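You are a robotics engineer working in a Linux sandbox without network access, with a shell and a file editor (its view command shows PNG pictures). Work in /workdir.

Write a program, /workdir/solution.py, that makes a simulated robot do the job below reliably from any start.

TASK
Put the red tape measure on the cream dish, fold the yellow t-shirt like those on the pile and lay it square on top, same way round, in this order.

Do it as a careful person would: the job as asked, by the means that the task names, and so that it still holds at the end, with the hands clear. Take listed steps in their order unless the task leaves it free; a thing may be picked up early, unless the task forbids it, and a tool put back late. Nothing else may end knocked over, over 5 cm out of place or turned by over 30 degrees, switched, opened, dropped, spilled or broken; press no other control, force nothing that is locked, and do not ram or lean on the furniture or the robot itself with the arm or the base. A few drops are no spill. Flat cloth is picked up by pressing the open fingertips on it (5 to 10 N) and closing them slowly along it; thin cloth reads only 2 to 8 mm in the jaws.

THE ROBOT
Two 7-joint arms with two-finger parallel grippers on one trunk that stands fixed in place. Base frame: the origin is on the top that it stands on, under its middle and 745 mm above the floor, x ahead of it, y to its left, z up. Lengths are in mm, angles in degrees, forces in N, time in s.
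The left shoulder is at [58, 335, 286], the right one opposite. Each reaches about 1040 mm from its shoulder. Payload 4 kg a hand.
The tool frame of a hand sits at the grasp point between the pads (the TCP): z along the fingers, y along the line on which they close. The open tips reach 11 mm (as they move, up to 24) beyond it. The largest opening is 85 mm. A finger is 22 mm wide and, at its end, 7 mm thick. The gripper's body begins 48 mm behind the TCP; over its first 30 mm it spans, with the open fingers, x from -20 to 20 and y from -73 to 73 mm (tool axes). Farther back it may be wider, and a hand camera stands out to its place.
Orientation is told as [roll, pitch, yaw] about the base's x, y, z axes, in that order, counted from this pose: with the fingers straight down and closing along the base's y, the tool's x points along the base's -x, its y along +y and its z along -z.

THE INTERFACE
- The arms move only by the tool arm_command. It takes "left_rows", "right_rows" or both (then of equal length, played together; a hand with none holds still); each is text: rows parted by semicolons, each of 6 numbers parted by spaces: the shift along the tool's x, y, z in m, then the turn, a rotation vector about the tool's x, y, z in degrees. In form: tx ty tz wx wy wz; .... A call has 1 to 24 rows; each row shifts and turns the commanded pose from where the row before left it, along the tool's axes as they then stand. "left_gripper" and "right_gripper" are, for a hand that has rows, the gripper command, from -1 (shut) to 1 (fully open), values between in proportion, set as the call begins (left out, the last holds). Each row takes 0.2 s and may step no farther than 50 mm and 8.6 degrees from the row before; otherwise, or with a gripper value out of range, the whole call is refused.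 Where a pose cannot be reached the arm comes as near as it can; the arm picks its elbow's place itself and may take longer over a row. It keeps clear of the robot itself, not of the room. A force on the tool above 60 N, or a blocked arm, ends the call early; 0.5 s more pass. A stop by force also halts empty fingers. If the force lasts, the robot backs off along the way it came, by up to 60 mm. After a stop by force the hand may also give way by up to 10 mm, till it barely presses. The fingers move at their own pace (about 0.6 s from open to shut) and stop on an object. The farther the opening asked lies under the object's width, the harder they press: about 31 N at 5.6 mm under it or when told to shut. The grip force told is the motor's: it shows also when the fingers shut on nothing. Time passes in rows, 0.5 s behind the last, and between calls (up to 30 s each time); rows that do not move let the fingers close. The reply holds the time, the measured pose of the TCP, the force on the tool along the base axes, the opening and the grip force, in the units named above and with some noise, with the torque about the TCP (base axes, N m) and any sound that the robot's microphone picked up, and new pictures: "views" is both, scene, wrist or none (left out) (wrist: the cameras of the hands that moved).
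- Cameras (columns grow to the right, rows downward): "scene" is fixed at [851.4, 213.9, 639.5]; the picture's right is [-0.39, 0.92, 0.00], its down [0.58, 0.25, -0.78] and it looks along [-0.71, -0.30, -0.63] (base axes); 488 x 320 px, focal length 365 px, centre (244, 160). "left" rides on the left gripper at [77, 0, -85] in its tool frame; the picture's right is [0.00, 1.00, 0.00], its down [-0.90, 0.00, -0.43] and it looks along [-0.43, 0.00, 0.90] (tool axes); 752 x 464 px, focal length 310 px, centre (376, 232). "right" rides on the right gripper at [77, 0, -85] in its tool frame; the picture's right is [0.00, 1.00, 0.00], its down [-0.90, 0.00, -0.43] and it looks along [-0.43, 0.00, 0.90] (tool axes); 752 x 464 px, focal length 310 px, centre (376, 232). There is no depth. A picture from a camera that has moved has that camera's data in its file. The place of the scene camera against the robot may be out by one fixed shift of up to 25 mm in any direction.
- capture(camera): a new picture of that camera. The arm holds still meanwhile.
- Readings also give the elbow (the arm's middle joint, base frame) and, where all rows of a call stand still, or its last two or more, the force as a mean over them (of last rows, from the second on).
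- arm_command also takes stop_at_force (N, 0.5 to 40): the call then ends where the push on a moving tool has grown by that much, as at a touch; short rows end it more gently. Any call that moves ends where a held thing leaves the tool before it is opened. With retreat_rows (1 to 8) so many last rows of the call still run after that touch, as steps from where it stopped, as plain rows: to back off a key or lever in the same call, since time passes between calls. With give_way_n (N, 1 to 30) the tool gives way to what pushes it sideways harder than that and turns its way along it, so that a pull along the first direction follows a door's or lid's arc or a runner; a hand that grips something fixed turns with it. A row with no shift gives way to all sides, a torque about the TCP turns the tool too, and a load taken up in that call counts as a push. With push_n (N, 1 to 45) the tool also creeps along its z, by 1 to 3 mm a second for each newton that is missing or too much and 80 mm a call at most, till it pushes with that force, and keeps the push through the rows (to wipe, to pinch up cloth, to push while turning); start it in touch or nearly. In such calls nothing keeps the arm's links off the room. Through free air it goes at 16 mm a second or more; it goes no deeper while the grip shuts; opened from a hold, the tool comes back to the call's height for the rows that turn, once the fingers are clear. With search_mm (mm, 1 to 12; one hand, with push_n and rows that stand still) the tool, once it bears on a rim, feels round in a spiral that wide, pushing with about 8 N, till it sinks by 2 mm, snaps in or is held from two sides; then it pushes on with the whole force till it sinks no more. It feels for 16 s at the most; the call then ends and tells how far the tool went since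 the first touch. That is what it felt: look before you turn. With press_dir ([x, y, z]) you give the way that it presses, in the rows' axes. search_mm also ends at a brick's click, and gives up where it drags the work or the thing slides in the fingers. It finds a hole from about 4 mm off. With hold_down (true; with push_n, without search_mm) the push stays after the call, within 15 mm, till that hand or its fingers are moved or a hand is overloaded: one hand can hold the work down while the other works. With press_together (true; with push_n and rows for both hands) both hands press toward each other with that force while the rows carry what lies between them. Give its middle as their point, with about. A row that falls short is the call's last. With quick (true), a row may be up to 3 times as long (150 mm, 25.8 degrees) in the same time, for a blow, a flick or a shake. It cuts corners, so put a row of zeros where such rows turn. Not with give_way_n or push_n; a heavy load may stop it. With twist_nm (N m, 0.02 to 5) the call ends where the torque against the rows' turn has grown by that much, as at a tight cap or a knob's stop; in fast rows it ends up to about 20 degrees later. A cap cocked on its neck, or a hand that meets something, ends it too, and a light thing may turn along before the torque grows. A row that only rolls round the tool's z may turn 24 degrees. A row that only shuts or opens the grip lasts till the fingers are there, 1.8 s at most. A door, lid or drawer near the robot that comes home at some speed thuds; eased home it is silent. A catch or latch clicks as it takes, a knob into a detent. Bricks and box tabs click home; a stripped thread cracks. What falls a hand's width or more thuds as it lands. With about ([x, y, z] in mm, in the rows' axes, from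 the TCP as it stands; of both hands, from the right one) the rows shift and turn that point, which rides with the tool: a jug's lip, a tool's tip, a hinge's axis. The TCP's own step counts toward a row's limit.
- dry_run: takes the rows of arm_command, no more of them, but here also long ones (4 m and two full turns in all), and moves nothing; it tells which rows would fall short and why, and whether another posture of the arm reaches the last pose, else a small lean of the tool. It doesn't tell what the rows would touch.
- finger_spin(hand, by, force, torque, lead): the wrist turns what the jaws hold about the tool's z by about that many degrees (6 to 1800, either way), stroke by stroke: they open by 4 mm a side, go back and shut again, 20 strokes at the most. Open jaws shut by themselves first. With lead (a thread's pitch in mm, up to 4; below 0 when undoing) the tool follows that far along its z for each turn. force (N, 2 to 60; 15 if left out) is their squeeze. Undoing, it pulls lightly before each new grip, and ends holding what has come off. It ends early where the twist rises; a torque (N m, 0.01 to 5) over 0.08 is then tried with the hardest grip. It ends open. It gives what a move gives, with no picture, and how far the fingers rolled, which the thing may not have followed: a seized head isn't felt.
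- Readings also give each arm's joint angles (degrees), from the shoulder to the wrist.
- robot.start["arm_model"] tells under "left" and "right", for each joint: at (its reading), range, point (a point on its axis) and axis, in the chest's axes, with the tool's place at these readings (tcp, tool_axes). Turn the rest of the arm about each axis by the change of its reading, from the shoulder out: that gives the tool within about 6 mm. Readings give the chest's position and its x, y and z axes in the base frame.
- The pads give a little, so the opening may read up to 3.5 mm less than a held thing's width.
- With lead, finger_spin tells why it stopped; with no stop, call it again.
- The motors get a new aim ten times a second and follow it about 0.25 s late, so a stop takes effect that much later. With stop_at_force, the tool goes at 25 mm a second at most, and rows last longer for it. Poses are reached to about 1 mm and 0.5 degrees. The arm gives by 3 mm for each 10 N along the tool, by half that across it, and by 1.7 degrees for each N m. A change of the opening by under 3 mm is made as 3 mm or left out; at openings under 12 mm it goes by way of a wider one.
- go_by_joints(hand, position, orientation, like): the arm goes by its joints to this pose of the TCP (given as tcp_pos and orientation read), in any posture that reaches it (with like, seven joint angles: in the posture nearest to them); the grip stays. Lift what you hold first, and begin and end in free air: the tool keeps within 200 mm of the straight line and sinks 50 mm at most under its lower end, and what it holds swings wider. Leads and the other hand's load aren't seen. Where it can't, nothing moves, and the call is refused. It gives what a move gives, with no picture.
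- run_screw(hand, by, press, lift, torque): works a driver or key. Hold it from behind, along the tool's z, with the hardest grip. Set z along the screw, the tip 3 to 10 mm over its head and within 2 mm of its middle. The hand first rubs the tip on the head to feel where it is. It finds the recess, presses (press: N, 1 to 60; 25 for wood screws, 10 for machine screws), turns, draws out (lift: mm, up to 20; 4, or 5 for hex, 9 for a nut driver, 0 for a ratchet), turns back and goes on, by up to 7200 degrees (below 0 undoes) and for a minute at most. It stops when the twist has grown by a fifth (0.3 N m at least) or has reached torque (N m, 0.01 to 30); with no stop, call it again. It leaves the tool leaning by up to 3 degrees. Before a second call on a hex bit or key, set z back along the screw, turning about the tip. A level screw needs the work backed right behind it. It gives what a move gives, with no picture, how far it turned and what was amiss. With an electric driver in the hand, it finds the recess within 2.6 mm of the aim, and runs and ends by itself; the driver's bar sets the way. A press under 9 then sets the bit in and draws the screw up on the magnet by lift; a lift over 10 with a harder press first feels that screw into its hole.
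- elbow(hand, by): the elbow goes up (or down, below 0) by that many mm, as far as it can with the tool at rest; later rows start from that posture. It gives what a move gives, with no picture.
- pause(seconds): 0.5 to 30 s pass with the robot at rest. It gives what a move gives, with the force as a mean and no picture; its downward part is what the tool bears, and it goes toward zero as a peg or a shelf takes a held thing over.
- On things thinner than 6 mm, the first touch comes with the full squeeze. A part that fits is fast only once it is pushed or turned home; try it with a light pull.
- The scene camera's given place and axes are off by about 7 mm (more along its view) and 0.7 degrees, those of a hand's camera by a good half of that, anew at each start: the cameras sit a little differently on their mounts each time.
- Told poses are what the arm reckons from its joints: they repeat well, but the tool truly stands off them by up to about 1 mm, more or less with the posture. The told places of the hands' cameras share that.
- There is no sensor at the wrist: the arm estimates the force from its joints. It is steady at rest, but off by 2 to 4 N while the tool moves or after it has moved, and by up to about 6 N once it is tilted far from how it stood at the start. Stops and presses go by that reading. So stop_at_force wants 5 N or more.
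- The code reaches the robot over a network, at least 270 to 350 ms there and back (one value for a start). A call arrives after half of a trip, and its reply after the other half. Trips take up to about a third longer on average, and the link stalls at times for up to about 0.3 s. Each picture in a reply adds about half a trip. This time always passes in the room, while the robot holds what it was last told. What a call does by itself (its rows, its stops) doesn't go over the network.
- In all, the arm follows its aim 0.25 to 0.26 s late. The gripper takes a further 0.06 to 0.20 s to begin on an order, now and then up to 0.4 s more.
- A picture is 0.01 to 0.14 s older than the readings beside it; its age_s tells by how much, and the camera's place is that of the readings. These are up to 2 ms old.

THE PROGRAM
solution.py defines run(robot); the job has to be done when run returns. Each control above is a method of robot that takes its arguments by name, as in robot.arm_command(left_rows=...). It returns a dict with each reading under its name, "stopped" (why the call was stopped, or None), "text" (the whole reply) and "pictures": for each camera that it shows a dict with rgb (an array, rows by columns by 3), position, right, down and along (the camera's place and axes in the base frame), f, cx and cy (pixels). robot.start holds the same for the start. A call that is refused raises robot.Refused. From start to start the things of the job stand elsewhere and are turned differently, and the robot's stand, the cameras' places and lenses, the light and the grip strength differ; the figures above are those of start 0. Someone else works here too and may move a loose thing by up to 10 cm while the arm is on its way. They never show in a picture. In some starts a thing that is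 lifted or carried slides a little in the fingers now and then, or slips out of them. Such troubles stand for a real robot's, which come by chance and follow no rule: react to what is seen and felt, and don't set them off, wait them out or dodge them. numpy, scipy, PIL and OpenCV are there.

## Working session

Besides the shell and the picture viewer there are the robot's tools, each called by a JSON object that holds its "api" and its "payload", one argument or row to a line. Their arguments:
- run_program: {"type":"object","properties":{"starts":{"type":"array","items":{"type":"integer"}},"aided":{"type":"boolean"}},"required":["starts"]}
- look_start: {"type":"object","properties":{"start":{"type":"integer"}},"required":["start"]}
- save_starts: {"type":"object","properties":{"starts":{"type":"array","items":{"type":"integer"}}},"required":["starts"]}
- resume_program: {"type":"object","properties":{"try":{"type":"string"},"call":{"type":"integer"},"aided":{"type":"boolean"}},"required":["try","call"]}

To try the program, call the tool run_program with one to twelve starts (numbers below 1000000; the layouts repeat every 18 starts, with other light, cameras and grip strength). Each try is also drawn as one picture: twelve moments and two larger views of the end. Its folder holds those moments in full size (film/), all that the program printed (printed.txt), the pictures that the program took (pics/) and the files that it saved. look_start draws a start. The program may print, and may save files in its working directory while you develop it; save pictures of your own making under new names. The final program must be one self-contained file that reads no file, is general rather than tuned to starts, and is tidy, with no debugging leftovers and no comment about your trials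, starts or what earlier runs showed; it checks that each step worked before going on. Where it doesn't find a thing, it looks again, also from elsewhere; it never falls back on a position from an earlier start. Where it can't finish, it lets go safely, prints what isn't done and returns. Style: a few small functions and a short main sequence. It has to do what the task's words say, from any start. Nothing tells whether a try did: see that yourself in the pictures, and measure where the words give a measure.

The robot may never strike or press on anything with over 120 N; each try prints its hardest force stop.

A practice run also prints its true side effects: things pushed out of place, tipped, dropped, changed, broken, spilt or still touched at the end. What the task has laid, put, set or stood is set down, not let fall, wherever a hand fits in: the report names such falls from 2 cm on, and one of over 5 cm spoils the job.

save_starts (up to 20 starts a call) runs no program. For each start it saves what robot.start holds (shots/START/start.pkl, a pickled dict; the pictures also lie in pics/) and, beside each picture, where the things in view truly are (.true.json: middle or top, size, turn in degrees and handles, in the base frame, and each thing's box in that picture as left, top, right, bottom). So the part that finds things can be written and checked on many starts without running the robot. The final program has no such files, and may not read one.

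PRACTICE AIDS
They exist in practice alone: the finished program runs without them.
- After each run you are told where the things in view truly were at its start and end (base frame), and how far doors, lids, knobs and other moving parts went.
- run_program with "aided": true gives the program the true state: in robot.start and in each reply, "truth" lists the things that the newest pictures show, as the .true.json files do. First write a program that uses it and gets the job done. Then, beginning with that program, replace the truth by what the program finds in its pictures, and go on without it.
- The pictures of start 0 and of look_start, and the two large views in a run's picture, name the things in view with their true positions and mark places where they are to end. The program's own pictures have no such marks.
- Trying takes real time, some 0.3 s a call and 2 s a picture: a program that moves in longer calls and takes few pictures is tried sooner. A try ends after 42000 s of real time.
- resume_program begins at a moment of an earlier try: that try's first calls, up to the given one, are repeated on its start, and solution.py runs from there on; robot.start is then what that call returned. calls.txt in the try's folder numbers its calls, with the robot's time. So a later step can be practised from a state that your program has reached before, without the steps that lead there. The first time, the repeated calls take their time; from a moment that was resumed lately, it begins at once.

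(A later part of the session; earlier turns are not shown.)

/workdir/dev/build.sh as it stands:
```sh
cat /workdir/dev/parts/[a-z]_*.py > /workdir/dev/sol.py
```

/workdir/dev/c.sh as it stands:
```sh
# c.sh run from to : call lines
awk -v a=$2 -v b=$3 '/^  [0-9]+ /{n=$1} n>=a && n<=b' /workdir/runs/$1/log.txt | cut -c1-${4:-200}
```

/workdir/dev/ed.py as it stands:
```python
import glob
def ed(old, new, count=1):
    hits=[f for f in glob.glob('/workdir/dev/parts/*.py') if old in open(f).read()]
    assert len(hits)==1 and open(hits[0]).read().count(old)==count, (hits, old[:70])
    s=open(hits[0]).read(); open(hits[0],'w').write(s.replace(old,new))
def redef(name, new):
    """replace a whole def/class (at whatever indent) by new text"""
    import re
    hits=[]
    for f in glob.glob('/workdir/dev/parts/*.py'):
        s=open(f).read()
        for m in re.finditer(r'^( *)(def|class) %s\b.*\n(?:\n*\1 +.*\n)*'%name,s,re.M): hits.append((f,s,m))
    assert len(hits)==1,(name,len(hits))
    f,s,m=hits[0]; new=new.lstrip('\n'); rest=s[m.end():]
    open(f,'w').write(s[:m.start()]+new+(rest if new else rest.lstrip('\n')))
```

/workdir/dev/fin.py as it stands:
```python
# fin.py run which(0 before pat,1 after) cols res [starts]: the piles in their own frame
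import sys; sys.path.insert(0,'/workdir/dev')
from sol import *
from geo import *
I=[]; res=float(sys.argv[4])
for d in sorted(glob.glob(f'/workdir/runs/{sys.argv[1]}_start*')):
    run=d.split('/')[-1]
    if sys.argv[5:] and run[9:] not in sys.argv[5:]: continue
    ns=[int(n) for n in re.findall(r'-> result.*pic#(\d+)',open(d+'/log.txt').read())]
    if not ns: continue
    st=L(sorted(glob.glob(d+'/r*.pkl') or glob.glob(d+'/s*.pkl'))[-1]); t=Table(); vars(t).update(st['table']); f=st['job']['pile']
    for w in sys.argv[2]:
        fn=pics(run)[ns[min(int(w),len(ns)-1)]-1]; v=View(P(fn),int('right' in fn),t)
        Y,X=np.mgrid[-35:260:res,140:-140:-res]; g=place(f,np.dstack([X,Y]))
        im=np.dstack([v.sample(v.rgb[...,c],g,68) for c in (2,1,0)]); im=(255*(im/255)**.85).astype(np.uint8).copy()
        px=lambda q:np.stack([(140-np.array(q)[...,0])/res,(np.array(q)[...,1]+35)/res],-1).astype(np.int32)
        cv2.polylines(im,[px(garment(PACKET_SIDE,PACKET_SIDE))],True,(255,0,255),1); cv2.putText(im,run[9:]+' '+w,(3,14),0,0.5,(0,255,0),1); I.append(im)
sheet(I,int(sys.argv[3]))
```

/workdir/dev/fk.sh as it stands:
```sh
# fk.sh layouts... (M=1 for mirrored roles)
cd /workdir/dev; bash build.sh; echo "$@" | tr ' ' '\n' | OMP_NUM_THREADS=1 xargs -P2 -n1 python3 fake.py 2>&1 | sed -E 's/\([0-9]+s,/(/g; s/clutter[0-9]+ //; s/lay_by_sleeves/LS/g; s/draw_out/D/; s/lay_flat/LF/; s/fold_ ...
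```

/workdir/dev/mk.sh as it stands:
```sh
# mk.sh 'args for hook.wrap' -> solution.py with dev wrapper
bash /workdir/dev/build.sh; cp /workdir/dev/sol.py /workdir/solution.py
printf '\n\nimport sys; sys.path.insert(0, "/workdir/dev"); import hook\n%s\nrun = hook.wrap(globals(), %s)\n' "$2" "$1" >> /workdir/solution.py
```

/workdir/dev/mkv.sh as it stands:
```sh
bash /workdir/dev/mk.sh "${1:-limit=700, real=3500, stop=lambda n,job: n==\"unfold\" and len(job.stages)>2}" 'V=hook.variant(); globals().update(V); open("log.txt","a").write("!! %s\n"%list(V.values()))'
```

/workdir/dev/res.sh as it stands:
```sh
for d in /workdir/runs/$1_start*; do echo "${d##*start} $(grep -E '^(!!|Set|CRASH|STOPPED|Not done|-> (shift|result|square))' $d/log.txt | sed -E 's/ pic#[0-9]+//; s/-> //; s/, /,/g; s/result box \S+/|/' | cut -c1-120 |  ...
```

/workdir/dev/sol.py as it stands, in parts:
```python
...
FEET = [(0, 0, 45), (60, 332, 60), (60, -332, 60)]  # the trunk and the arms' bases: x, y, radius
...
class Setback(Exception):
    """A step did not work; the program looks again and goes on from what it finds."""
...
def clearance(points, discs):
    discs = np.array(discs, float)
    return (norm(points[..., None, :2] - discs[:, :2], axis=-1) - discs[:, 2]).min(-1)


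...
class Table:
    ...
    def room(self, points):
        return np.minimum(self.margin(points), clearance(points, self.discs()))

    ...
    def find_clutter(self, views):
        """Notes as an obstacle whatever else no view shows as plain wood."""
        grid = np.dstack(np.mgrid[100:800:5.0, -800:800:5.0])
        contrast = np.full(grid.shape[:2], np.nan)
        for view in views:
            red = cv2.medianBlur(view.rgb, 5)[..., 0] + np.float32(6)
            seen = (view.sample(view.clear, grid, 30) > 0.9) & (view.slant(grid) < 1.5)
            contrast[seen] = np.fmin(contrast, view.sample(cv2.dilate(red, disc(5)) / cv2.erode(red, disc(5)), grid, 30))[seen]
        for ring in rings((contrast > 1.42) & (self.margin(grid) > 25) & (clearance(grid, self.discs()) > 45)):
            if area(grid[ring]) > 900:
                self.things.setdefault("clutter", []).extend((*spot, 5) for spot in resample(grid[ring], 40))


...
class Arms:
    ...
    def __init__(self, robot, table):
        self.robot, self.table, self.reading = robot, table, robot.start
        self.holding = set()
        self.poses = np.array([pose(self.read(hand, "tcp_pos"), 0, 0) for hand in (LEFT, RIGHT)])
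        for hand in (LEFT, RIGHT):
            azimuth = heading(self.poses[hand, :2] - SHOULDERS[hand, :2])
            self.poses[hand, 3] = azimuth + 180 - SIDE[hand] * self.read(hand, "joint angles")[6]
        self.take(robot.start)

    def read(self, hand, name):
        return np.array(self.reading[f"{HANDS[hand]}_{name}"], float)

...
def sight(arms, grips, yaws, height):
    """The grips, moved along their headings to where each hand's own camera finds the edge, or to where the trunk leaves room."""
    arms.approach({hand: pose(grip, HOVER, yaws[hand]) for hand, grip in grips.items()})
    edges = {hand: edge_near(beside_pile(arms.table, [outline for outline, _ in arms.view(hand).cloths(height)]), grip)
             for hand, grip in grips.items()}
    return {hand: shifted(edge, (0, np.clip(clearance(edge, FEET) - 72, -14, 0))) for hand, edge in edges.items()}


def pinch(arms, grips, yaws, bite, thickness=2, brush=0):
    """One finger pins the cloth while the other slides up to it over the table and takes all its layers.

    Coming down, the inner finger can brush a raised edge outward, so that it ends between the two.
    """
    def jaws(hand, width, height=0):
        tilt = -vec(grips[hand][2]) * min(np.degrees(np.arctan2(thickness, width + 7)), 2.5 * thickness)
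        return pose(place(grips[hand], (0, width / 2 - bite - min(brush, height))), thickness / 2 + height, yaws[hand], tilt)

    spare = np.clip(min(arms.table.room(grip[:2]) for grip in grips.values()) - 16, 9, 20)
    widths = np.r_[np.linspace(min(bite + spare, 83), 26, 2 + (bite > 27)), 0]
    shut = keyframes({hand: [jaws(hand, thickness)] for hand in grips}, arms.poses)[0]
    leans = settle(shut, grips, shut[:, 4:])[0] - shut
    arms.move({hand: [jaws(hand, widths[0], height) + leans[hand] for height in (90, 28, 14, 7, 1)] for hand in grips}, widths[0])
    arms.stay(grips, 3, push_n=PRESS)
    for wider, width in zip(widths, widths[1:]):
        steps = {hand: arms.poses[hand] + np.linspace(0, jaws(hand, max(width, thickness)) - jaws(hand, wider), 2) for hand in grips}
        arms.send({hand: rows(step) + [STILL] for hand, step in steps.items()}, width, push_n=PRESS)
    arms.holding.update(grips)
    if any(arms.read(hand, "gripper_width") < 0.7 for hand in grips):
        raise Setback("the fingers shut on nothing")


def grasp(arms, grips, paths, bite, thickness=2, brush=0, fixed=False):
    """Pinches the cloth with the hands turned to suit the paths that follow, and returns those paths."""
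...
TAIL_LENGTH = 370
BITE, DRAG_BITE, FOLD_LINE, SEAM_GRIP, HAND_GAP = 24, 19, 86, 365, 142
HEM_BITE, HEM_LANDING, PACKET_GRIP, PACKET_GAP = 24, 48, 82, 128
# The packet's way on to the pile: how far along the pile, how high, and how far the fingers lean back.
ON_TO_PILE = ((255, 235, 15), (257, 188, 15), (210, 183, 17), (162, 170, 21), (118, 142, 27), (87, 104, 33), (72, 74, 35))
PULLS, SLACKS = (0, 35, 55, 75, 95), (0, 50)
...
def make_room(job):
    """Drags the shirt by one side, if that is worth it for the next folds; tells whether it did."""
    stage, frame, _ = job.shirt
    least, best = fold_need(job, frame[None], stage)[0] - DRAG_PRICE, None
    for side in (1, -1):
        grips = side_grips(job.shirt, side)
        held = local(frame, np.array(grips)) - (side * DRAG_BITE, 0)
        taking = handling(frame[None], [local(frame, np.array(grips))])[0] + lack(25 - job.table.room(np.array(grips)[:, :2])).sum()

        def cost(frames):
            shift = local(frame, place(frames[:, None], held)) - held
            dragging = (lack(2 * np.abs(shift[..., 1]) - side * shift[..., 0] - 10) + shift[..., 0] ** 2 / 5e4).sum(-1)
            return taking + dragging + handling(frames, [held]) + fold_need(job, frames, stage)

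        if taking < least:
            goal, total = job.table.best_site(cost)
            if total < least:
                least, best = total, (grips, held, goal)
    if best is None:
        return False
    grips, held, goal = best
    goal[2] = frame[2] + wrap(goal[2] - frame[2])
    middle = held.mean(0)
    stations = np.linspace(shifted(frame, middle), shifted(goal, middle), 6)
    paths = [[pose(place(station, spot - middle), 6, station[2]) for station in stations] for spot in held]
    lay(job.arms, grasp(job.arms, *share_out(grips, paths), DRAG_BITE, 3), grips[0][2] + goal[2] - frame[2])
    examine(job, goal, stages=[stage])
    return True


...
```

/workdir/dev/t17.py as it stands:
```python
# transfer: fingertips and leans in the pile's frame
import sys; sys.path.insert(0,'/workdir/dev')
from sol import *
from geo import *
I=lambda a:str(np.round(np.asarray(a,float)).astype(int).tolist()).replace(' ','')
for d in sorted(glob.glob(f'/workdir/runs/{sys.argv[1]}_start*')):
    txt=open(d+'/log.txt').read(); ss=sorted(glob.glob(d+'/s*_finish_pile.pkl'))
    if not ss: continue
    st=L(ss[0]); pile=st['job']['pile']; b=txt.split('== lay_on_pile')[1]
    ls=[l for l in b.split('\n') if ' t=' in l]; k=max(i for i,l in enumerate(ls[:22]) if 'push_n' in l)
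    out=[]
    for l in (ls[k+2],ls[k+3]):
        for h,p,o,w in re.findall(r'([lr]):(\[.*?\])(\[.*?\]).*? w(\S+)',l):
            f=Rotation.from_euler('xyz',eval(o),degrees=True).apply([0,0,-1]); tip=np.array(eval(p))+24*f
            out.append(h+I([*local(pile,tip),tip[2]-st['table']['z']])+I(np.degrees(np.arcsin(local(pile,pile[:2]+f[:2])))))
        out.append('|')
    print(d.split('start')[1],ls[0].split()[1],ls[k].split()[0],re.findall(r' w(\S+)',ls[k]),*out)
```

```bash
cd /workdir/dev; python3 - <<'E'
import pickle,glob
s=pickle.load(open(sorted(glob.glob('/workdir/shots/*/start.pkl'))[0],'rb'))
m=s['arm_model']
for h in m:
    print(h,[j['range'] for j in m[h]['joints']] if isinstance(m[h],dict) and 'joints' in m[h] else m[h])
E
python3 fin.py 040 01 6 1.0 79 82 71; grep -n -A16 "== lay_on_pile" ../runs/040_start79/log.txt | tail -1 >/dev/null; bash c.sh 040_start79 262 272 200
```

```text
left {'at': [-17.45, 27.93, -48.06, 86.29, 21.1, 75.14, 147.24], 'range': [[-175.0, 175.0], [-126.0, 126.0], [-175.0, 175.0], [2.0, 145.0], [-175.0, 175.0], [-117.0, 117.0], [-175.0, 175.0]], 'point': [[60.0, 330.0, -128.3], [58.4, 335.1, 0.0], [150.5, 370.8, 185.9], [241.8, 395.0, 374.0], [408.6, 280.8, 323.0], [494.7, 225.3, 296.0], [494.8, 225.0, 128.5]], 'axis': [[0.0, 0.0, -1.0], [-0.2999, 0.954, 0.0], [0.4468, 0.1405, 0.8835], [0.4265, 0.8347, -0.3484], [0.8137, -0.5223, -0.2552], [0.5401, 0.8416, -0.0003], [0.0009, -0.001, -1.0]], 'slides': [False, False, False, False, False, False, False], 'tcp': [494.9, 224.9, -13.5], 'tool_axes': [[-1.0, -0.0012, -0.0009], [-0.0012, 1.0, -0.001], [0.0009, -0.001, -1.0]]}
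right {'at': [-15.44, 19.5, -53.53, 87.58, 15.75, 80.78, 140.98], 'range': [[-175.0, 175.0], [-126.0, 126.0], [-175.0, 175.0], [2.0, 145.0], [-175.0, 175.0], [-117.0, 117.0], [-175.0, 175.0]], 'point': [[60.0, -330.0, -128.3], [58.6, -335.2, 0.0], [124.6, -360.0, 198.3], [188.6, -373.8, 398.4], [344.8, -239.3, 367.0], [426.0, -173.3, 350.3], [426.1, -172.9, 182.8]], 'axis': [[0.0, 0.0, 1.0], [0.2662, 0.9639, 0.0], [-0.3218, 0.0888, -0.9426], [-0.5724, 0.7748, 0.2684], [-0.7671, -0.6217, 0.1585], [-0.6296, 0.7769, 0.0004], [-0.001, -0.0014, 1.0]], 'slides': [False, False, False, False, False, False, False], 'tcp': [426.2, -172.7, 40.8], 'tool_axes': [[-1.0, 0.0, -0.001], [0.0, 1.0, 0.0014], [0.001, 0.0014, -1.0]]}
  262 t=619  l:[326,-239,24][-5,-25,-162] F[-2,2,1] w85.3 q[56,70,4,-63] r:[189,-280,25][-4,-23,-162] F[0,2,1] w85.3 q[16,37,2,12] 
  263 t=621  l:[323,-241,17][-4,-25,-162] F[0,1,6] z17.0 w82.3 q[56,70,4,-62] r:[187,-280,20][-4,-23,-162] F[1,2,2] z19.8 w85.3 q[16,38,2,13] push_n 
  264 t=623  l:[320,-233,24][-5,-25,-162] F[1,-5,12] z23.5 w55.1 q[56,69,4,-62] r:[183,-268,24][-6,-23,-162] F[2,-1,15] z24.1 w54.7 q[15,37,0,13] push_n 
  265 t=625  l:[318,-222,27][-11,-25,-161] F[4,-6,15] z27.2 w24.5 q[56,71,5,-65] r:[181,-256,27][-12,-23,-160] F[2,-1,16] z27.2 w26.5 q[8,38,-5,18] push_n 
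  266 t=627  l:[315,-213,26][-17,-25,-160] F[-2,-4,9] z26.5 w8.8 q[57,76,6,-68] r:[180,-248,28][-17,-23,-159] F[1,3,10] z28.4 w7.5 q[0,39,-10,22] push_n 
  267 t=631  l:[274,-100,262][-2,-5,-163] F[-3,0,0] w8.5 q[69,27,13,-72] r:[137,-142,264][-1,4,-164] F[1,0,-1] w7.1 q[46,-15,-19,-48] 
  268 t=636  l:[341,622,266][0,0,-80] F[-1,-4,0] w8.5 q[-3,22,61,-31] r:[359,470,257][19,30,-75] F[-2,1,-2] w7.1 q[64,62,-27,23] 
  269 t=640  l:[154,589,94][18,0,-80] F[0,-2,1] w8.5 q[-60,21,38,50] r:[190,443,95][3,16,-80] F[-1,1,1] w7.1 q[73,70,-26,14] 
  270 t=646  l:[154,589,94][18,0,-80] F[-2,0,0] w28.6 q[-59,21,38,50] r:[190,444,95][2,16,-80] F[-1,-1,1] w27.9 q[73,70,-26,14] 
  271 t=649  l:[78,575,196][4,2,-80] F[-2,2,1] w28.6 q[-31,-6,56,-14] r:[132,428,188][-39,28,-90] F[0,1,-1] w27.9 q[58,73,-51,28] 
  272 t=653  l:[157,558,267][0,0,-99] F[-3,1,-2] w85.3 q[-21,-8,41,-22] r:[251,135,254][0,0,-120] F[0,1,1] w85.3 q[51,32,-27,-19] 
```

View /workdir/dev/v.png

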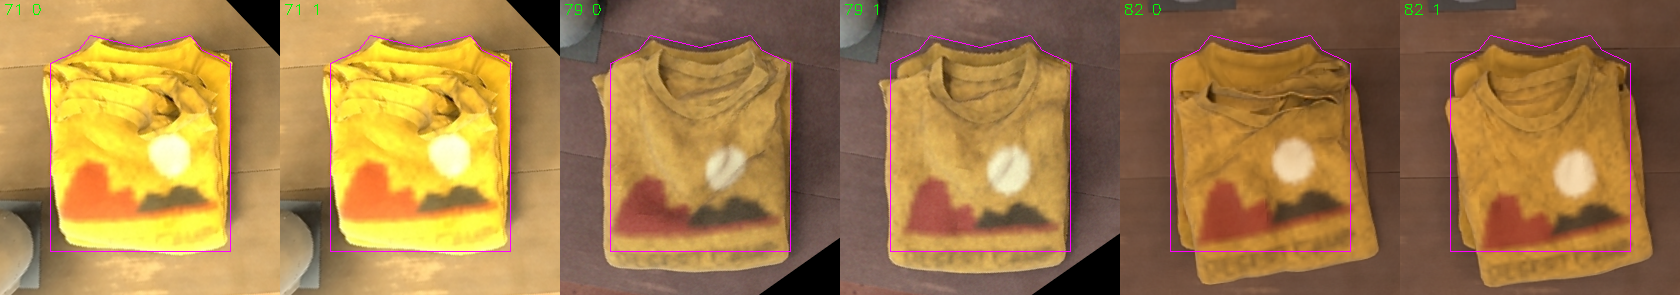

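```bash
cd /workdir/dev; cat > /tmp/e2.py <<'E'
from ed import *
ed("BITE, DRAG_BITE, FOLD_LINE, SEAM_GRIP, HAND_GAP = 24, 19, 86, 365, 142","BITE, FOLD_LINE, SEAM_GRIP, HAND_GAP = 24, 86, 365, 142")
ed("(side * DRAG_BITE, 0)","(side * BITE, 0)")
ed("DRAG_BITE, 3)","BITE, 3)")
ed("(210, 183, 17), (162, 170, 21), (118, 142, 27), (87, 104, 33), (72, 74, 35))","(208, 183, 17), (158, 170, 21), (113, 142, 27), (81, 104, 33), (66, 74, 35))")
ed('''    """The grips, moved along their headings to where each hand's own camera finds the edge, or to where the trunk leaves room."""''',
'''    """The grips, moved along their headings to where each hand's own camera finds the edge; farther in near the trunk or after a miss."""''')
ed("np.clip(clearance(edge, FEET) - 72, -14, 0)","np.clip(clearance(edge, FEET) - 72, -14, -6 * min(arms.misses, 2))")
ed('''    if any(arms.read(hand, "gripper_width") < 0.7 for hand in grips):
        raise Setback("the fingers shut on nothing")
''','''    if any(arms.read(hand, "gripper_width") < 0.7 for hand in grips):
        arms.misses += 1
        raise Setback("the fingers shut on nothing")
    arms.misses = 0
''')
ed("        self.holding = set()\n","        self.holding, self.misses = set(), 0\n")
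E
PYTHONPATH=. python3 /tmp/e2.py; grep -h -B1 "shut on nothing" ../runs/0{39,40,41}*/log.txt | grep -c push_n; grep -c "shut on nothing" ../runs/0{38,39,40,41}*/log.txt | grep -v ":0"; bash fk.sh 7 10 17 6| sed -E 's/cpu=[0-9]+ //; s/tail.*LS\(L[0-9]+\) //; s/\(L[0-9]+\)//g'; python3 plan.py 7 10 17 6
```

```text
3
../runs/041_start97/log.txt:3
6 park[393,439]>[393,439] flat[544,-150,138]:3 LF FS FS H[245,120,138][-16,-9]o[0,-10]i FH P[429,-46,138][8,-16]o[-8,-17]i S[255,255] R[1,35]o[-40,20]i E[-18,-18] LP
7 park[39,174]>[39,174] flat[319,-259,102]:29 LF FS MR FS MR H[166,75,104][-14,-11]o[-7,-10]i FH P[238,-204,104][33,-17]o[21,-14]i S[255,255] R[1,13]o[-16,-3]i E[-18,22] LP
10 park[44,199]>[44,199] flat[355,-239,106]:11 LF FS MR FS MR H[168,102,114][-15,-9]o[-8,-10]i FH P[300,-193,114][23,-17]o[10,-16]i S[255,255] R[21,35]o[-4,11]i E[-18,-18] LP
17 park[503,-160]>[435,-540] flat[224,-130,45]:1 LF FS FS H[509,155,45][4,-10]i[-5,-8]o FH P[305,-49,45][-3,-16]i[13,-16]o S[185,249] R[-25,28]i[0,35]o E[-18,-18] LP
```

View /workdir/dev/v.png

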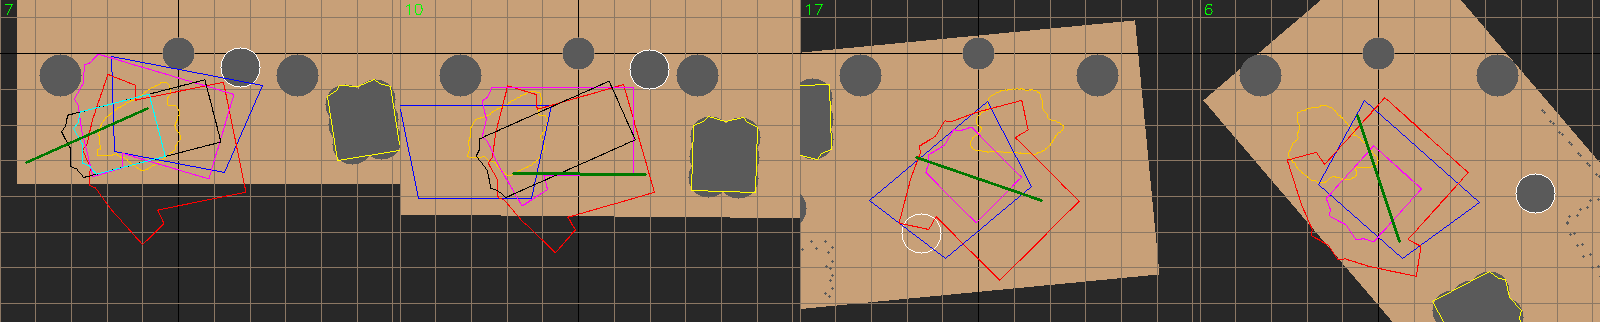

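```bash
cd /workdir/dev; python3 - <<'E'
from ed import *
ed("extend((*spot, 5) for spot","extend((*spot, 20) for spot")
E
bash fk.sh 0 1 3 4 5 11 13 17 | sed -E 's/cpu=[0-9]+ //; s/tail.*LS\(L[0-9]+\) //; s/\(L[0-9]+\)//g; s/ H\[.*//'; python3 plan.py 0 1 3 4 5 11 13 17
```

```text
0 park[348,205]>[510,495] flat[544,-126,138]:4 LF FS FS
1 park[339,229]>[315,435] flat[541,-147,138]:4 LF FS FS
3 park[353,137]>[300,435] flat[537,-143,138]:4 LF FS FS
4 park[315,270]>[405,495] flat[529,-79,137]:5 LF FS MR FS
5 park[327,51]>[540,120] flat[352,-178,117]:11 LF FS MR FS
11 park[331,185]>[435,480] flat[529,-91,137]:5 LF FS FS
13 park[348,123]>[480,540] flat[432,-106,118]:6 LF FS MR FS
17 park[503,-160]>[405,-555] flat[224,-130,45]:1 LF FS FS
```

View /workdir/dev/v.png

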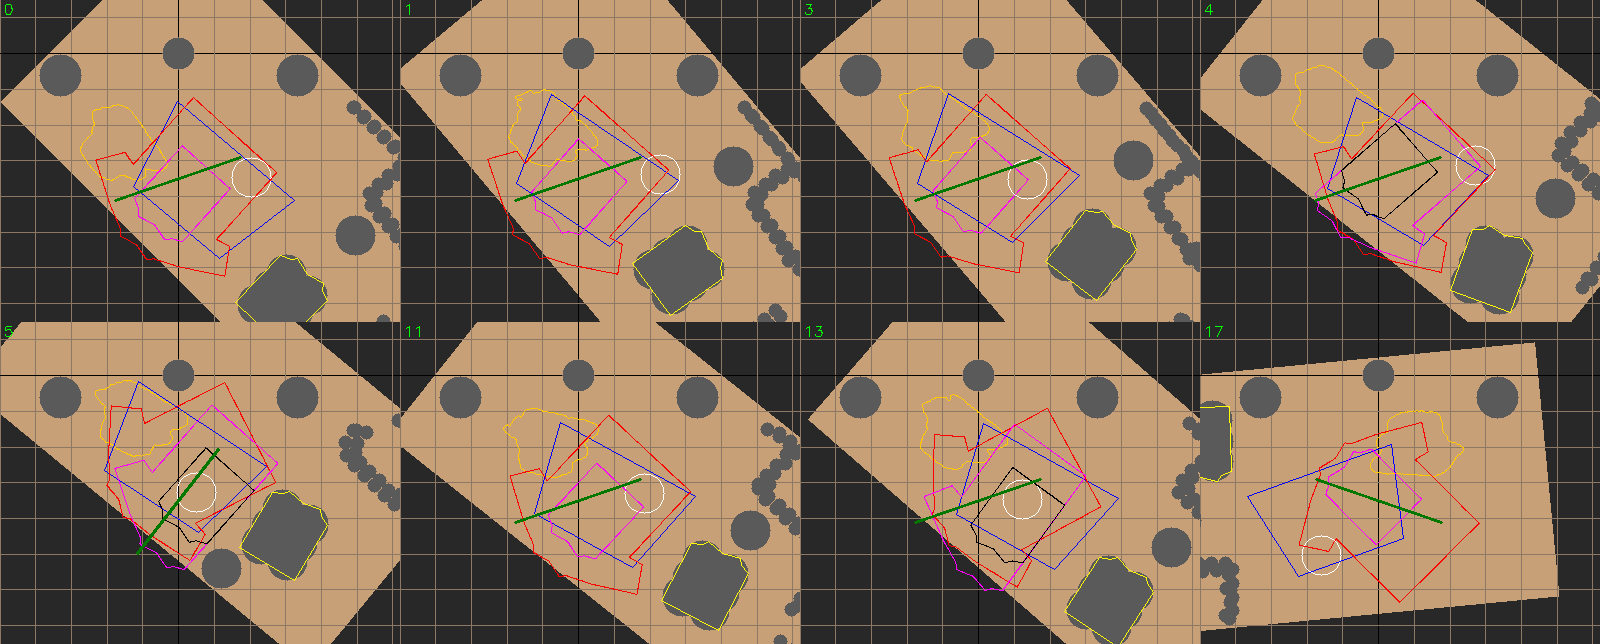

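```bash
cd /workdir/dev; cp -r parts parts_042; bash mkv.sh 'limit=900, real=4500'; for i in $(seq 12); do echo '{}'; done > queue.txt; tail -5 ../solution.py
```

```text
import sys; sys.path.insert(0, "/workdir/dev"); import hook
V=hook.variant(); globals().update(V); open("log.txt","a").write("!! %s\n"%list(V.values()))
run = hook.wrap(globals(), limit=900, real=4500)
```

{"api": "run_program", "payload": {
  "starts": [115,133,151,118,136,154,107,125,143,105,168,99],
  "aided": true
}}

```text
start 115: the program ran to its end; ended at 812 s after 351 calls; force stops 0; side effects: none; picture: runs/042_start115/film.png
truly, at the start (base frame, mm): red tape measure middle [139.0, 54.0, 8.0], turned 175.0 degrees; cream dish middle [38.0, 175.0, 10.0], turned -84.0 degrees; yellow t-shirt middle [206.0, -114.0, 24.0], its own corners (two of the hem, then the upper outer ends) [[187.0, -114.0, 0.0], [236.0, -158.0, 0.0], [268.0, -186.0, 4.0], [120.0, -65.0, -1.0]], the middle of its top edge [241.0, -224.0, 0.0], 24% lying open
truly, at the end (base frame, mm): red tape measure middle [23.0, 185.0, 13.0], turned -173.0 degrees; cream dish middle [27.0, 189.0, 10.0], turned -75.0 degrees; yellow t-shirt middle [193.0, 520.0, 53.0], its own corners (two of the hem, then the upper outer ends) [[101.0, 460.0, 69.0], [113.0, 515.0, 58.0], [174.0, 473.0, 49.0], [173.0, 551.0, 51.0]], the middle of its top edge [138.0, 517.0, 75.0], 25% lying open; folded yellow t-shirt middle [192.0, 525.0, 35.0]; folded yellow t-shirt middle [186.0, 525.0, 20.0]; folded yellow t-shirt middle [194.0, 520.0, 5.0]

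start 133: the program ran to its end; ended at 709 s after 313 calls; force stops 0; side effects: none; picture: runs/042_start133/film.png
truly, at the start (base frame, mm): red tape measure middle [139.0, 54.0, 8.0], turned 175.0 degrees; cream dish middle [38.0, 175.0, 10.0], turned -84.0 degrees; yellow t-shirt middle [206.0, -114.0, 24.0], its own corners (two of the hem, then the upper outer ends) [[187.0, -113.0, 0.0], [237.0, -158.0, 0.0], [268.0, -186.0, 4.0], [120.0, -65.0, -1.0]], the middle of its top edge [241.0, -224.0, 0.0], 24% lying open
truly, at the end (base frame, mm): red tape measure middle [32.0, 184.0, 13.0], turned -179.0 degrees; cream dish middle [31.0, 183.0, 10.0], turned -78.0 degrees; yellow t-shirt middle [192.0, 532.0, 52.0], its own corners (two of the hem, then the upper outer ends) [[110.0, 449.0, 54.0], [122.0, 548.0, 45.0], [176.0, 486.0, 50.0], [167.0, 564.0, 56.0]], the middle of its top edge [102.0, 508.0, 56.0], 26% lying open; folded yellow t-shirt middle [191.0, 526.0, 35.0]; folded yellow t-shirt middle [186.0, 525.0, 20.0]; folded yellow t-shirt middle [194.0, 521.0, 5.0]

start 151: the program ran to its end; ended at 724 s after 317 calls; force stops 0; side effects: none; picture: runs/042_start151/film.png
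truly, at the start (base frame, mm): red tape measure middle [139.0, 54.0, 8.0], turned 175.0 degrees; cream dish middle [38.0, 175.0, 10.0], turned -84.0 degrees; yellow t-shirt middle [206.0, -114.0, 24.0], its own corners (two of the hem, then the upper outer ends) [[187.0, -114.0, 0.0], [236.0, -158.0, 0.0], [268.0, -186.0, 4.0], [120.0, -65.0, -1.0]], the middle of its top edge [241.0, -224.0, 0.0], 24% lying open
truly, at the end (base frame, mm): red tape measure middle [36.0, 177.0, 13.0], turned 173.0 degrees; cream dish middle [34.0, 179.0, 10.0], turned -81.0 degrees; yellow t-shirt middle [200.0, 521.0, 53.0], its own corners (two of the hem, then the upper outer ends) [[129.0, 480.0, 50.0], [141.0, 557.0, 45.0], [171.0, 477.0, 52.0], [190.0, 537.0, 50.0]], the middle of its top edge [142.0, 524.0, 68.0], 24% lying open; folded yellow t-shirt middle [193.0, 525.0, 35.0]; folded yellow t-shirt middle [187.0, 525.0, 20.0]; folded yellow t-shirt middle [194.0, 520.0, 6.0]

start 118: the program ran to its end; ended at 619 s after 274 calls; force stops 0; side effects: none; picture: runs/042_start118/film.png
truly, at the start (base frame, mm): red tape measure middle [226.0, 211.0, 9.0], turned 126.0 degrees; cream dish middle [38.0, 201.0, 11.0], turned -81.0 degrees; yellow t-shirt middle [223.0, -185.0, 25.0], its own corners (two of the hem, then the upper outer ends) [[204.0, -182.0, 0.0], [249.0, -231.0, 1.0], [278.0, -262.0, 5.0], [142.0, -127.0, 0.0]], the middle of its top edge [248.0, -297.0, 1.0], 24% lying open; folded yellow t-shirt middle [283.0, 410.0, 48.0]; folded yellow t-shirt middle [277.0, 411.0, 28.0]; folded yellow t-shirt middle [283.0, 405.0, 9.0]
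truly, at the end (base frame, mm): red tape measure middle [40.0, 203.0, 14.0], turned 125.0 degrees; cream dish middle [39.0, 203.0, 11.0], turned -81.0 degrees; yellow t-shirt middle [290.0, 406.0, 52.0], its own corners (two of the hem, then the upper outer ends) [[191.0, 373.0, 60.0], [235.0, 471.0, 54.0], [260.0, 357.0, 49.0], [271.0, 434.0, 52.0]], the middle of its top edge [192.0, 422.0, 57.0], 24% lying open; folded yellow t-shirt middle [282.0, 409.0, 35.0]; folded yellow t-shirt middle [276.0, 410.0, 20.0]; folded yellow t-shirt middle [282.0, 405.0, 6.0]

start 136: the program ran to its end; ended at 607 s after 272 calls; force stops 0; side effects: none; picture: runs/042_start136/film.png
truly, at the start (base frame, mm): red tape measure middle [226.0, 211.0, 9.0], turned 126.0 degrees; cream dish middle [38.0, 201.0, 11.0], turned -81.0 degrees; yellow t-shirt middle [223.0, -185.0, 25.0], its own corners (two of the hem, then the upper outer ends) [[204.0, -182.0, 0.0], [249.0, -231.0, 1.0], [279.0, -262.0, 5.0], [142.0, -127.0, 0.0]], the middle of its top edge [248.0, -297.0, 1.0], 24% lying open; folded yellow t-shirt middle [283.0, 410.0, 48.0]; folded yellow t-shirt middle [277.0, 411.0, 28.0]; folded yellow t-shirt middle [283.0, 405.0, 9.0]
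truly, at the end (base frame, mm): red tape measure middle [41.0, 203.0, 14.0], turned 125.0 degrees; cream dish middle [38.0, 201.0, 11.0], turned -81.0 degrees; yellow t-shirt middle [284.0, 406.0, 52.0], its own corners (two of the hem, then the upper outer ends) [[187.0, 374.0, 63.0], [192.0, 443.0, 60.0], [259.0, 364.0, 49.0], [278.0, 424.0, 51.0]], the middle of its top edge [179.0, 413.0, 67.0], 27% lying open; folded yellow t-shirt middle [280.0, 410.0, 35.0]; folded yellow t-shirt middle [275.0, 411.0, 20.0]; folded yellow t-shirt middle [282.0, 405.0, 6.0]

start 154: the program ran to its end; ended at 588 s after 268 calls; force stops 0; side effects: none; picture: runs/042_start154/film.png
truly, at the start (base frame, mm): red tape measure middle [226.0, 211.0, 9.0], turned 126.0 degrees; cream dish middle [38.0, 201.0, 11.0], turned -81.0 degrees; yellow t-shirt middle [223.0, -185.0, 25.0], its own corners (two of the hem, then the upper outer ends) [[204.0, -182.0, 0.0], [249.0, -231.0, 1.0], [278.0, -262.0, 5.0], [142.0, -127.0, 0.0]], the middle of its top edge [248.0, -297.0, 1.0], 24% lying open; folded yellow t-shirt middle [283.0, 410.0, 48.0]; folded yellow t-shirt middle [277.0, 411.0, 28.0]; folded yellow t-shirt middle [283.0, 405.0, 9.0]
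truly, at the end (base frame, mm): red tape measure middle [40.0, 206.0, 14.0], turned 124.0 degrees; cream dish middle [38.0, 201.0, 11.0], turned -81.0 degrees; yellow t-shirt middle [299.0, 401.0, 52.0], its own corners (two of the hem, then the upper outer ends) [[201.0, 356.0, 64.0], [215.0, 425.0, 56.0], [269.0, 351.0, 48.0], [278.0, 429.0, 51.0]], the middle of its top edge [239.0, 414.0, 59.0], 25% lying open; folded yellow t-shirt middle [283.0, 410.0, 36.0]; folded yellow t-shirt middle [277.0, 411.0, 21.0]; folded yellow t-shirt middle [283.0, 405.0, 6.0]

start 107: the program ran to its end; ended at 617 s after 254 calls; force stops 0; side effects: none; picture: runs/042_start107/film.png
truly, at the start (base frame, mm): red tape measure middle [94.0, -175.0, 8.0], turned 144.0 degrees; cream dish middle [504.0, -161.0, 10.0], turned 139.0 degrees; yellow t-shirt middle [200.0, 107.0, 24.0], its own corners (two of the hem, then the upper outer ends) [[215.0, 95.0, 0.0], [200.0, 160.0, 0.0], [190.0, 201.0, 4.0], [241.0, 17.0, -1.0]], the middle of its top edge [234.0, 217.0, 0.0], 24% lying open; shallow palm tray middle [615.0, -548.0, 21.0], turned -88.0 degrees; folded yellow t-shirt middle [190.0, -509.0, 47.0]
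truly, at the end (base frame, mm): red tape measure middle [499.0, -164.0, 13.0], turned 138.0 degrees; cream dish middle [503.0, -165.0, 10.0], turned 134.0 degrees; yellow t-shirt middle [190.0, -508.0, 53.0], its own corners (two of the hem, then the upper outer ends) [[287.0, -466.0, 65.0], [275.0, -528.0, 62.0], [180.0, -522.0, 53.0], [196.0, -519.0, 48.0]], the middle of its top edge [283.0, -513.0, 69.0], 24% lying open; folded yellow t-shirt middle [192.0, -510.0, 35.0]; folded yellow t-shirt middle [198.0, -510.0, 20.0]; folded yellow t-shirt middle [190.0, -505.0, 5.0]; shallow palm tray middle [615.0, -548.0, 21.0], turned -88.0 degrees

start 125: the program ran to its end; ended at 577 s after 249 calls; force stops 0; side effects: none; picture: runs/042_start125/film.png
truly, at the start (base frame, mm): red tape measure middle [94.0, -175.0, 8.0], turned 144.0 degrees; cream dish middle [504.0, -161.0, 10.0], turned 139.0 degrees; yellow t-shirt middle [200.0, 107.0, 24.0], its own corners (two of the hem, then the upper outer ends) [[215.0, 95.0, 0.0], [200.0, 160.0, 0.0], [190.0, 201.0, 4.0], [241.0, 17.0, -1.0]], the middle of its top edge [234.0, 217.0, 0.0], 24% lying open; folded yellow t-shirt middle [190.0, -509.0, 47.0]; folded yellow t-shirt middle [196.0, -510.0, 27.0]
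truly, at the end (base frame, mm): red tape measure middle [503.0, -161.0, 13.0], turned 139.0 degrees; cream dish middle [506.0, -164.0, 10.0], turned 132.0 degrees; yellow t-shirt middle [194.0, -504.0, 53.0], its own corners (two of the hem, then the upper outer ends) [[291.0, -469.0, 56.0], [270.0, -545.0, 53.0], [175.0, -504.0, 52.0], [195.0, -508.0, 44.0]], the middle of its top edge [288.0, -516.0, 56.0], 24% lying open; folded yellow t-shirt middle [192.0, -510.0, 34.0]; folded yellow t-shirt middle [197.0, -510.0, 19.0]; shallow palm tray middle [615.0, -548.0, 21.0], turned -88.0 degrees

start 143: the program ran to its end; ended at 625 s after 279 calls; force stops 0; side effects: none; picture: runs/042_start143/film.png
truly, at the start (base frame, mm): red tape measure middle [94.0, -175.0, 8.0], turned 144.0 degrees; cream dish middle [504.0, -161.0, 10.0], turned 139.0 degrees; yellow t-shirt middle [200.0, 107.0, 24.0], its own corners (two of the hem, then the upper outer ends) [[215.0, 95.0, 0.0], [200.0, 160.0, 0.0], [190.0, 201.0, 4.0], [241.0, 17.0, -1.0]], the middle of its top edge [234.0, 217.0, 0.0], 24% lying open; shallow palm tray middle [615.0, -548.0, 21.0], turned -88.0 degrees
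truly, at the end (base frame, mm): red tape measure middle [499.0, -167.0, 13.0], turned 143.0 degrees; cream dish middle [502.0, -165.0, 10.0], turned 143.0 degrees; yellow t-shirt middle [195.0, -507.0, 52.0], its own corners (two of the hem, then the upper outer ends) [[290.0, -473.0, 60.0], [280.0, -534.0, 57.0], [186.0, -519.0, 51.0], [221.0, -552.0, 47.0]], the middle of its top edge [296.0, -517.0, 61.0], 24% lying open; folded yellow t-shirt middle [192.0, -510.0, 34.0]; folded yellow t-shirt middle [197.0, -510.0, 19.0]; folded yellow t-shirt middle [190.0, -505.0, 5.0]; shallow palm tray middle [615.0, -548.0, 21.0], turned -88.0 degrees

start 105: the program ran to its end; ended at 548 s after 242 calls; force stops 0; side effects: none; picture: runs/042_start105/film.png
truly, at the start (base frame, mm): red tape measure middle [295.0, 275.0, 1.0], turned -143.0 degrees; cream dish middle [311.0, 459.0, 2.0], turned 123.0 degrees; yellow t-shirt middle [129.0, -78.0, 16.0], its own corners (two of the hem, then the upper outer ends) [[123.0, -60.0, -8.0], [103.0, -124.0, -8.0], [91.0, -164.0, -4.0], [140.0, 21.0, -8.0]], the middle of its top edge [45.0, -155.0, -8.0], 24% lying open; shallow palm tray middle [425.0, 704.0, 13.0], turned 36.0 degrees; folded yellow t-shirt middle [668.0, 324.0, 39.0]; folded yellow t-shirt middle [665.0, 329.0, 20.0]; folded yellow t-shirt middle [665.0, 320.0, 0.0]
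truly, at the end (base frame, mm): red tape measure middle [307.0, 455.0, 6.0], turned -144.0 degrees; cream dish middle [311.0, 460.0, 2.0], turned 123.0 degrees; yellow t-shirt middle [670.0, 323.0, 44.0], its own corners (two of the hem, then the upper outer ends) [[582.0, 354.0, 43.0], [669.0, 411.0, 49.0], [618.0, 300.0, 46.0], [679.0, 355.0, 46.0]], the middle of its top edge [613.0, 398.0, 47.0], 24% lying open; folded yellow t-shirt middle [668.0, 324.0, 27.0]; folded yellow t-shirt middle [664.0, 329.0, 12.0]; shallow palm tray middle [425.0, 704.0, 13.0], turned 36.0 degrees; folded yellow t-shirt middle [665.0, 320.0, -2.0]

start 168: the program ran to its end; ended at 497 s after 213 calls; force stops 0; side effects: none; picture: runs/042_start168/film.png
truly, at the start (base frame, mm): red tape measure middle [431.0, 170.0, 7.0], turned -95.0 degrees; cream dish middle [391.0, 440.0, 8.0], turned 99.0 degrees; yellow t-shirt middle [258.0, -141.0, 22.0], its own corners (two of the hem, then the upper outer ends) [[256.0, -123.0, -2.0], [221.0, -179.0, -2.0], [199.0, -215.0, 2.0], [293.0, -49.0, -2.0]], the middle of its top edge [156.0, -195.0, -2.0], 24% lying open; folded yellow t-shirt middle [732.0, 282.0, 45.0]; folded yellow t-shirt middle [730.0, 288.0, 26.0]; shallow palm tray middle [528.0, 661.0, 19.0], turned 37.0 degrees; folded yellow t-shirt middle [727.0, 280.0, 6.0]
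truly, at the end (base frame, mm): red tape measure middle [393.0, 437.0, 12.0], turned -97.0 degrees; cream dish middle [391.0, 440.0, 8.0], turned 99.0 degrees; yellow t-shirt middle [736.0, 275.0, 51.0], its own corners (two of the hem, then the upper outer ends) [[662.0, 359.0, 79.0], [740.0, 377.0, 78.0], [713.0, 235.0, 49.0], [772.0, 295.0, 46.0]], the middle of its top edge [706.0, 335.0, 68.0], 24% lying open; shallow palm tray middle [528.0, 661.0, 19.0], turned 37.0 degrees

start 99: the program ran to its end; ended at 612 s after 268 calls; force stops 0; side effects: none; picture: runs/042_start99/film.png
truly, at the start (base frame, mm): red tape measure middle [401.0, 179.0, 10.0], turned 53.0 degrees; cream dish middle [253.0, 258.0, 11.0], turned -130.0 degrees; yellow t-shirt middle [257.0, -137.0, 25.0], its own corners (two of the hem, then the upper outer ends) [[247.0, -121.0, 1.0], [239.0, -187.0, 1.0], [235.0, -229.0, 5.0], [248.0, -39.0, 1.0]], the middle of its top edge [188.0, -229.0, 1.0], 24% lying open; folded yellow t-shirt middle [530.0, 435.0, 48.0]; folded yellow t-shirt middle [525.0, 439.0, 29.0]; folded yellow t-shirt middle [528.0, 431.0, 9.0]
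truly, at the end (base frame, mm): red tape measure middle [255.0, 259.0, 15.0], turned 53.0 degrees; cream dish middle [253.0, 258.0, 11.0], turned -130.0 degrees; yellow t-shirt middle [539.0, 422.0, 53.0], its own corners (two of the hem, then the upper outer ends) [[416.0, 436.0, 69.0], [483.0, 492.0, 56.0], [494.0, 396.0, 52.0], [538.0, 462.0, 55.0]], the middle of its top edge [454.0, 475.0, 61.0], 25% lying open; folded yellow t-shirt middle [530.0, 436.0, 36.0]; folded yellow t-shirt middle [525.0, 439.0, 21.0]; folded yellow t-shirt middle [528.0, 431.0, 7.0]
```

```bash
cd /workdir/dev; bash res.sh 042 | cut -c1-220; grep -H Setback ../runs/042*/log.txt | sed 's/..\/runs\///; s/\/log.txt//' | cut -c1-120; python3 t17.py 042; python3 fin.py 042 01 8 1.3
```

```text
105 !! [] shift [-2,-20] | neck [-11,9] own [[40,25],[-58,42],[47,89],[-32,92]] top 105 under [0,0] | neck [-12,17] own [[40,29],[-62,46],[50,93],[-32,94]] top 79 under [0,0] square True 
107 !! [] shift [-8,-22] | neck [-8,16] own [[39,11],[-22,26],[-11,122],[-13,105]] top 102 under [0,0] | neck [-7,17] own [[40,12],[-22,25],[-14,120],[-11,104]] top 82 under [-1,-2] square True 
115 !! [] shift [0,-23] | neck [-5,46] own [[49,7],[-13,31],[41,80],[-31,91]] top 120 under [0,-2] | neck [-4,52] own [[47,7],[-6,27],[45,81],[-32,92]] top 96 under [0,-2] square True 
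118 !! [] shift [2,-10] | neck [-15,18] own [[36,15],[-59,59],[52,86],[-25,97]] top 108 under [1,-2] | neck [-11,19] own [[38,19],[-62,60],[52,88],[-25,97]] top 89 under [1,-1] square True 
125 !! [] shift [-3,-12] | neck [-9,22] own [[39,19],[-36,35],[5,130],[0,110]] top 105 under [0,0] | neck [-9,15] own [[38,11],[-38,33],[4,127],[0,107]] top 82 under [-1,-2] square True 
133 !! [] shift [0,-7] | neck [-6,18] own [[58,13],[-35,47],[33,86],[-40,91]] top 104 under [-1,-2] | neck [0,16] own [[59,14],[-36,42],[34,85],[-45,89]] top 86 under [-1,-3] square True 
136 !! [] shift [1,-9] | neck [-5,-1] own [[38,8],[-32,13],[45,83],[-16,103]] top 100 under [0,-3] | neck [-2,3] own [[37,12],[-32,16],[46,84],[-15,102]] top 94 under [0,-3] square True 
143 !! [] Setback: stopped in row 13 (left hand): the held thing left the tool; the commanded pose is now the measured one shift [-3,-25] | neck [-12,4] own [[30,9],[-28,23],[-10,116],[-43,84]] top 102 under [-1,0] | nec
151 !! [] Setback: the tape measure was missed shift [0,-19] | neck [0,54] own [[34,31],[-40,58],[45,75],[-11,103]] top 112 under [1,-2] | neck [-9,56] own [[33,36],[-41,60],[42,77],[-14,106]] top 91 under [0,-1] square 
154 !! [] shift [3,-2] | neck [-6,60] own [[50,21],[-14,39],[53,92],[-17,103]] top 108 under [1,-1] | neck [-6,64] own [[53,27],[-16,40],[57,95],[-22,103]] top 90 under [0,0] square True 
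168 !! [] shift [-6,2] | neck [-10,48] own [[20,10],[-54,23],[31,141],[-46,118]] top 111 under [0,-1] | neck [-7,49] own [[21,8],[-57,28],[34,141],[-46,116]] top 92 under [0,-1] square True 
99 !! [] shift [-10,-11] | neck [4,17] own [[57,1],[-24,32],[47,93],[-29,100]] top 95 under [-1,-1] | neck [2,22] own [[55,10],[-27,38],[49,97],[-30,101]] top 80 under [-1,-1] square True 
042_start143:Setback: stopped in row 13 (left hand): the held thing left the tool; the commanded pose is now the measure
042_start151:Setback: the tape measure was missed
105 199 212 ['11.5', '10.0'] l[-64,256,237][-4,20] r[64,256,235][-27,13] | l[-63,67,74][0,34] r[63,65,75][-30,28] |
107 205 220 ['7.6', '7.6'] l[64,196,237][-23,38] r[-48,251,240][0,16] | l[65,59,76][-25,27] r[-64,65,74][0,35] |
115 300 316 ['8.8', '9.2'] l[-63,255,233][1,15] r[65,253,233][-27,19] | l[-63,68,73][1,14] r[64,70,75][-17,-2] |
118 224 239 ['8.3', '8.8'] l[-65,256,235][5,13] r[65,256,235][-10,21] | l[-63,65,74][20,34] r[66,66,76][-1,10] |
125 200 215 ['9.9', '9.2'] l[64,189,232][-23,35] r[-48,247,235][0,15] | l[65,64,75][-25,25] r[-64,66,73][0,35] |
133 263 279 ['5.9', '7.6'] l[-64,255,232][1,15] r[63,253,232][-28,18] | l[-63,66,73][1,14] r[64,71,77][-17,-2] |
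136 225 238 ['8.5', '8.5'] l[-63,255,234][4,15] r[64,255,237][-12,18] | l[-63,67,73][18,26] r[63,66,75][-16,13] |
143 230 245 ['9.6', '9.2'] l[64,195,233][-22,39] r[-50,249,236][-1,15] | l[64,63,76][-24,27] r[-63,65,74][0,35] |
151 267 282 ['7.2', '8.0'] l[-64,255,233][0,15] r[63,254,232][-27,20] | l[-62,66,74][0,14] r[67,69,75][-17,-2] |
154 219 233 ['8.4', '7.2'] l[-63,257,233][5,15] r[65,253,232][-10,20] | l[-62,67,74][19,31] r[64,69,74][-5,11] |
168 170 183 ['7.9', '6.9'] l[-64,255,236][-12,24] r[64,256,236][-28,7] | l[-64,66,74][0,35] r[63,66,76][-41,22] |
99 224 237 ['8.3', '8.8'] l[-64,255,234][0,15] r[64,254,232][-27,21] | l[-63,65,74][0,34] r[63,65,73][-26,28] |
```

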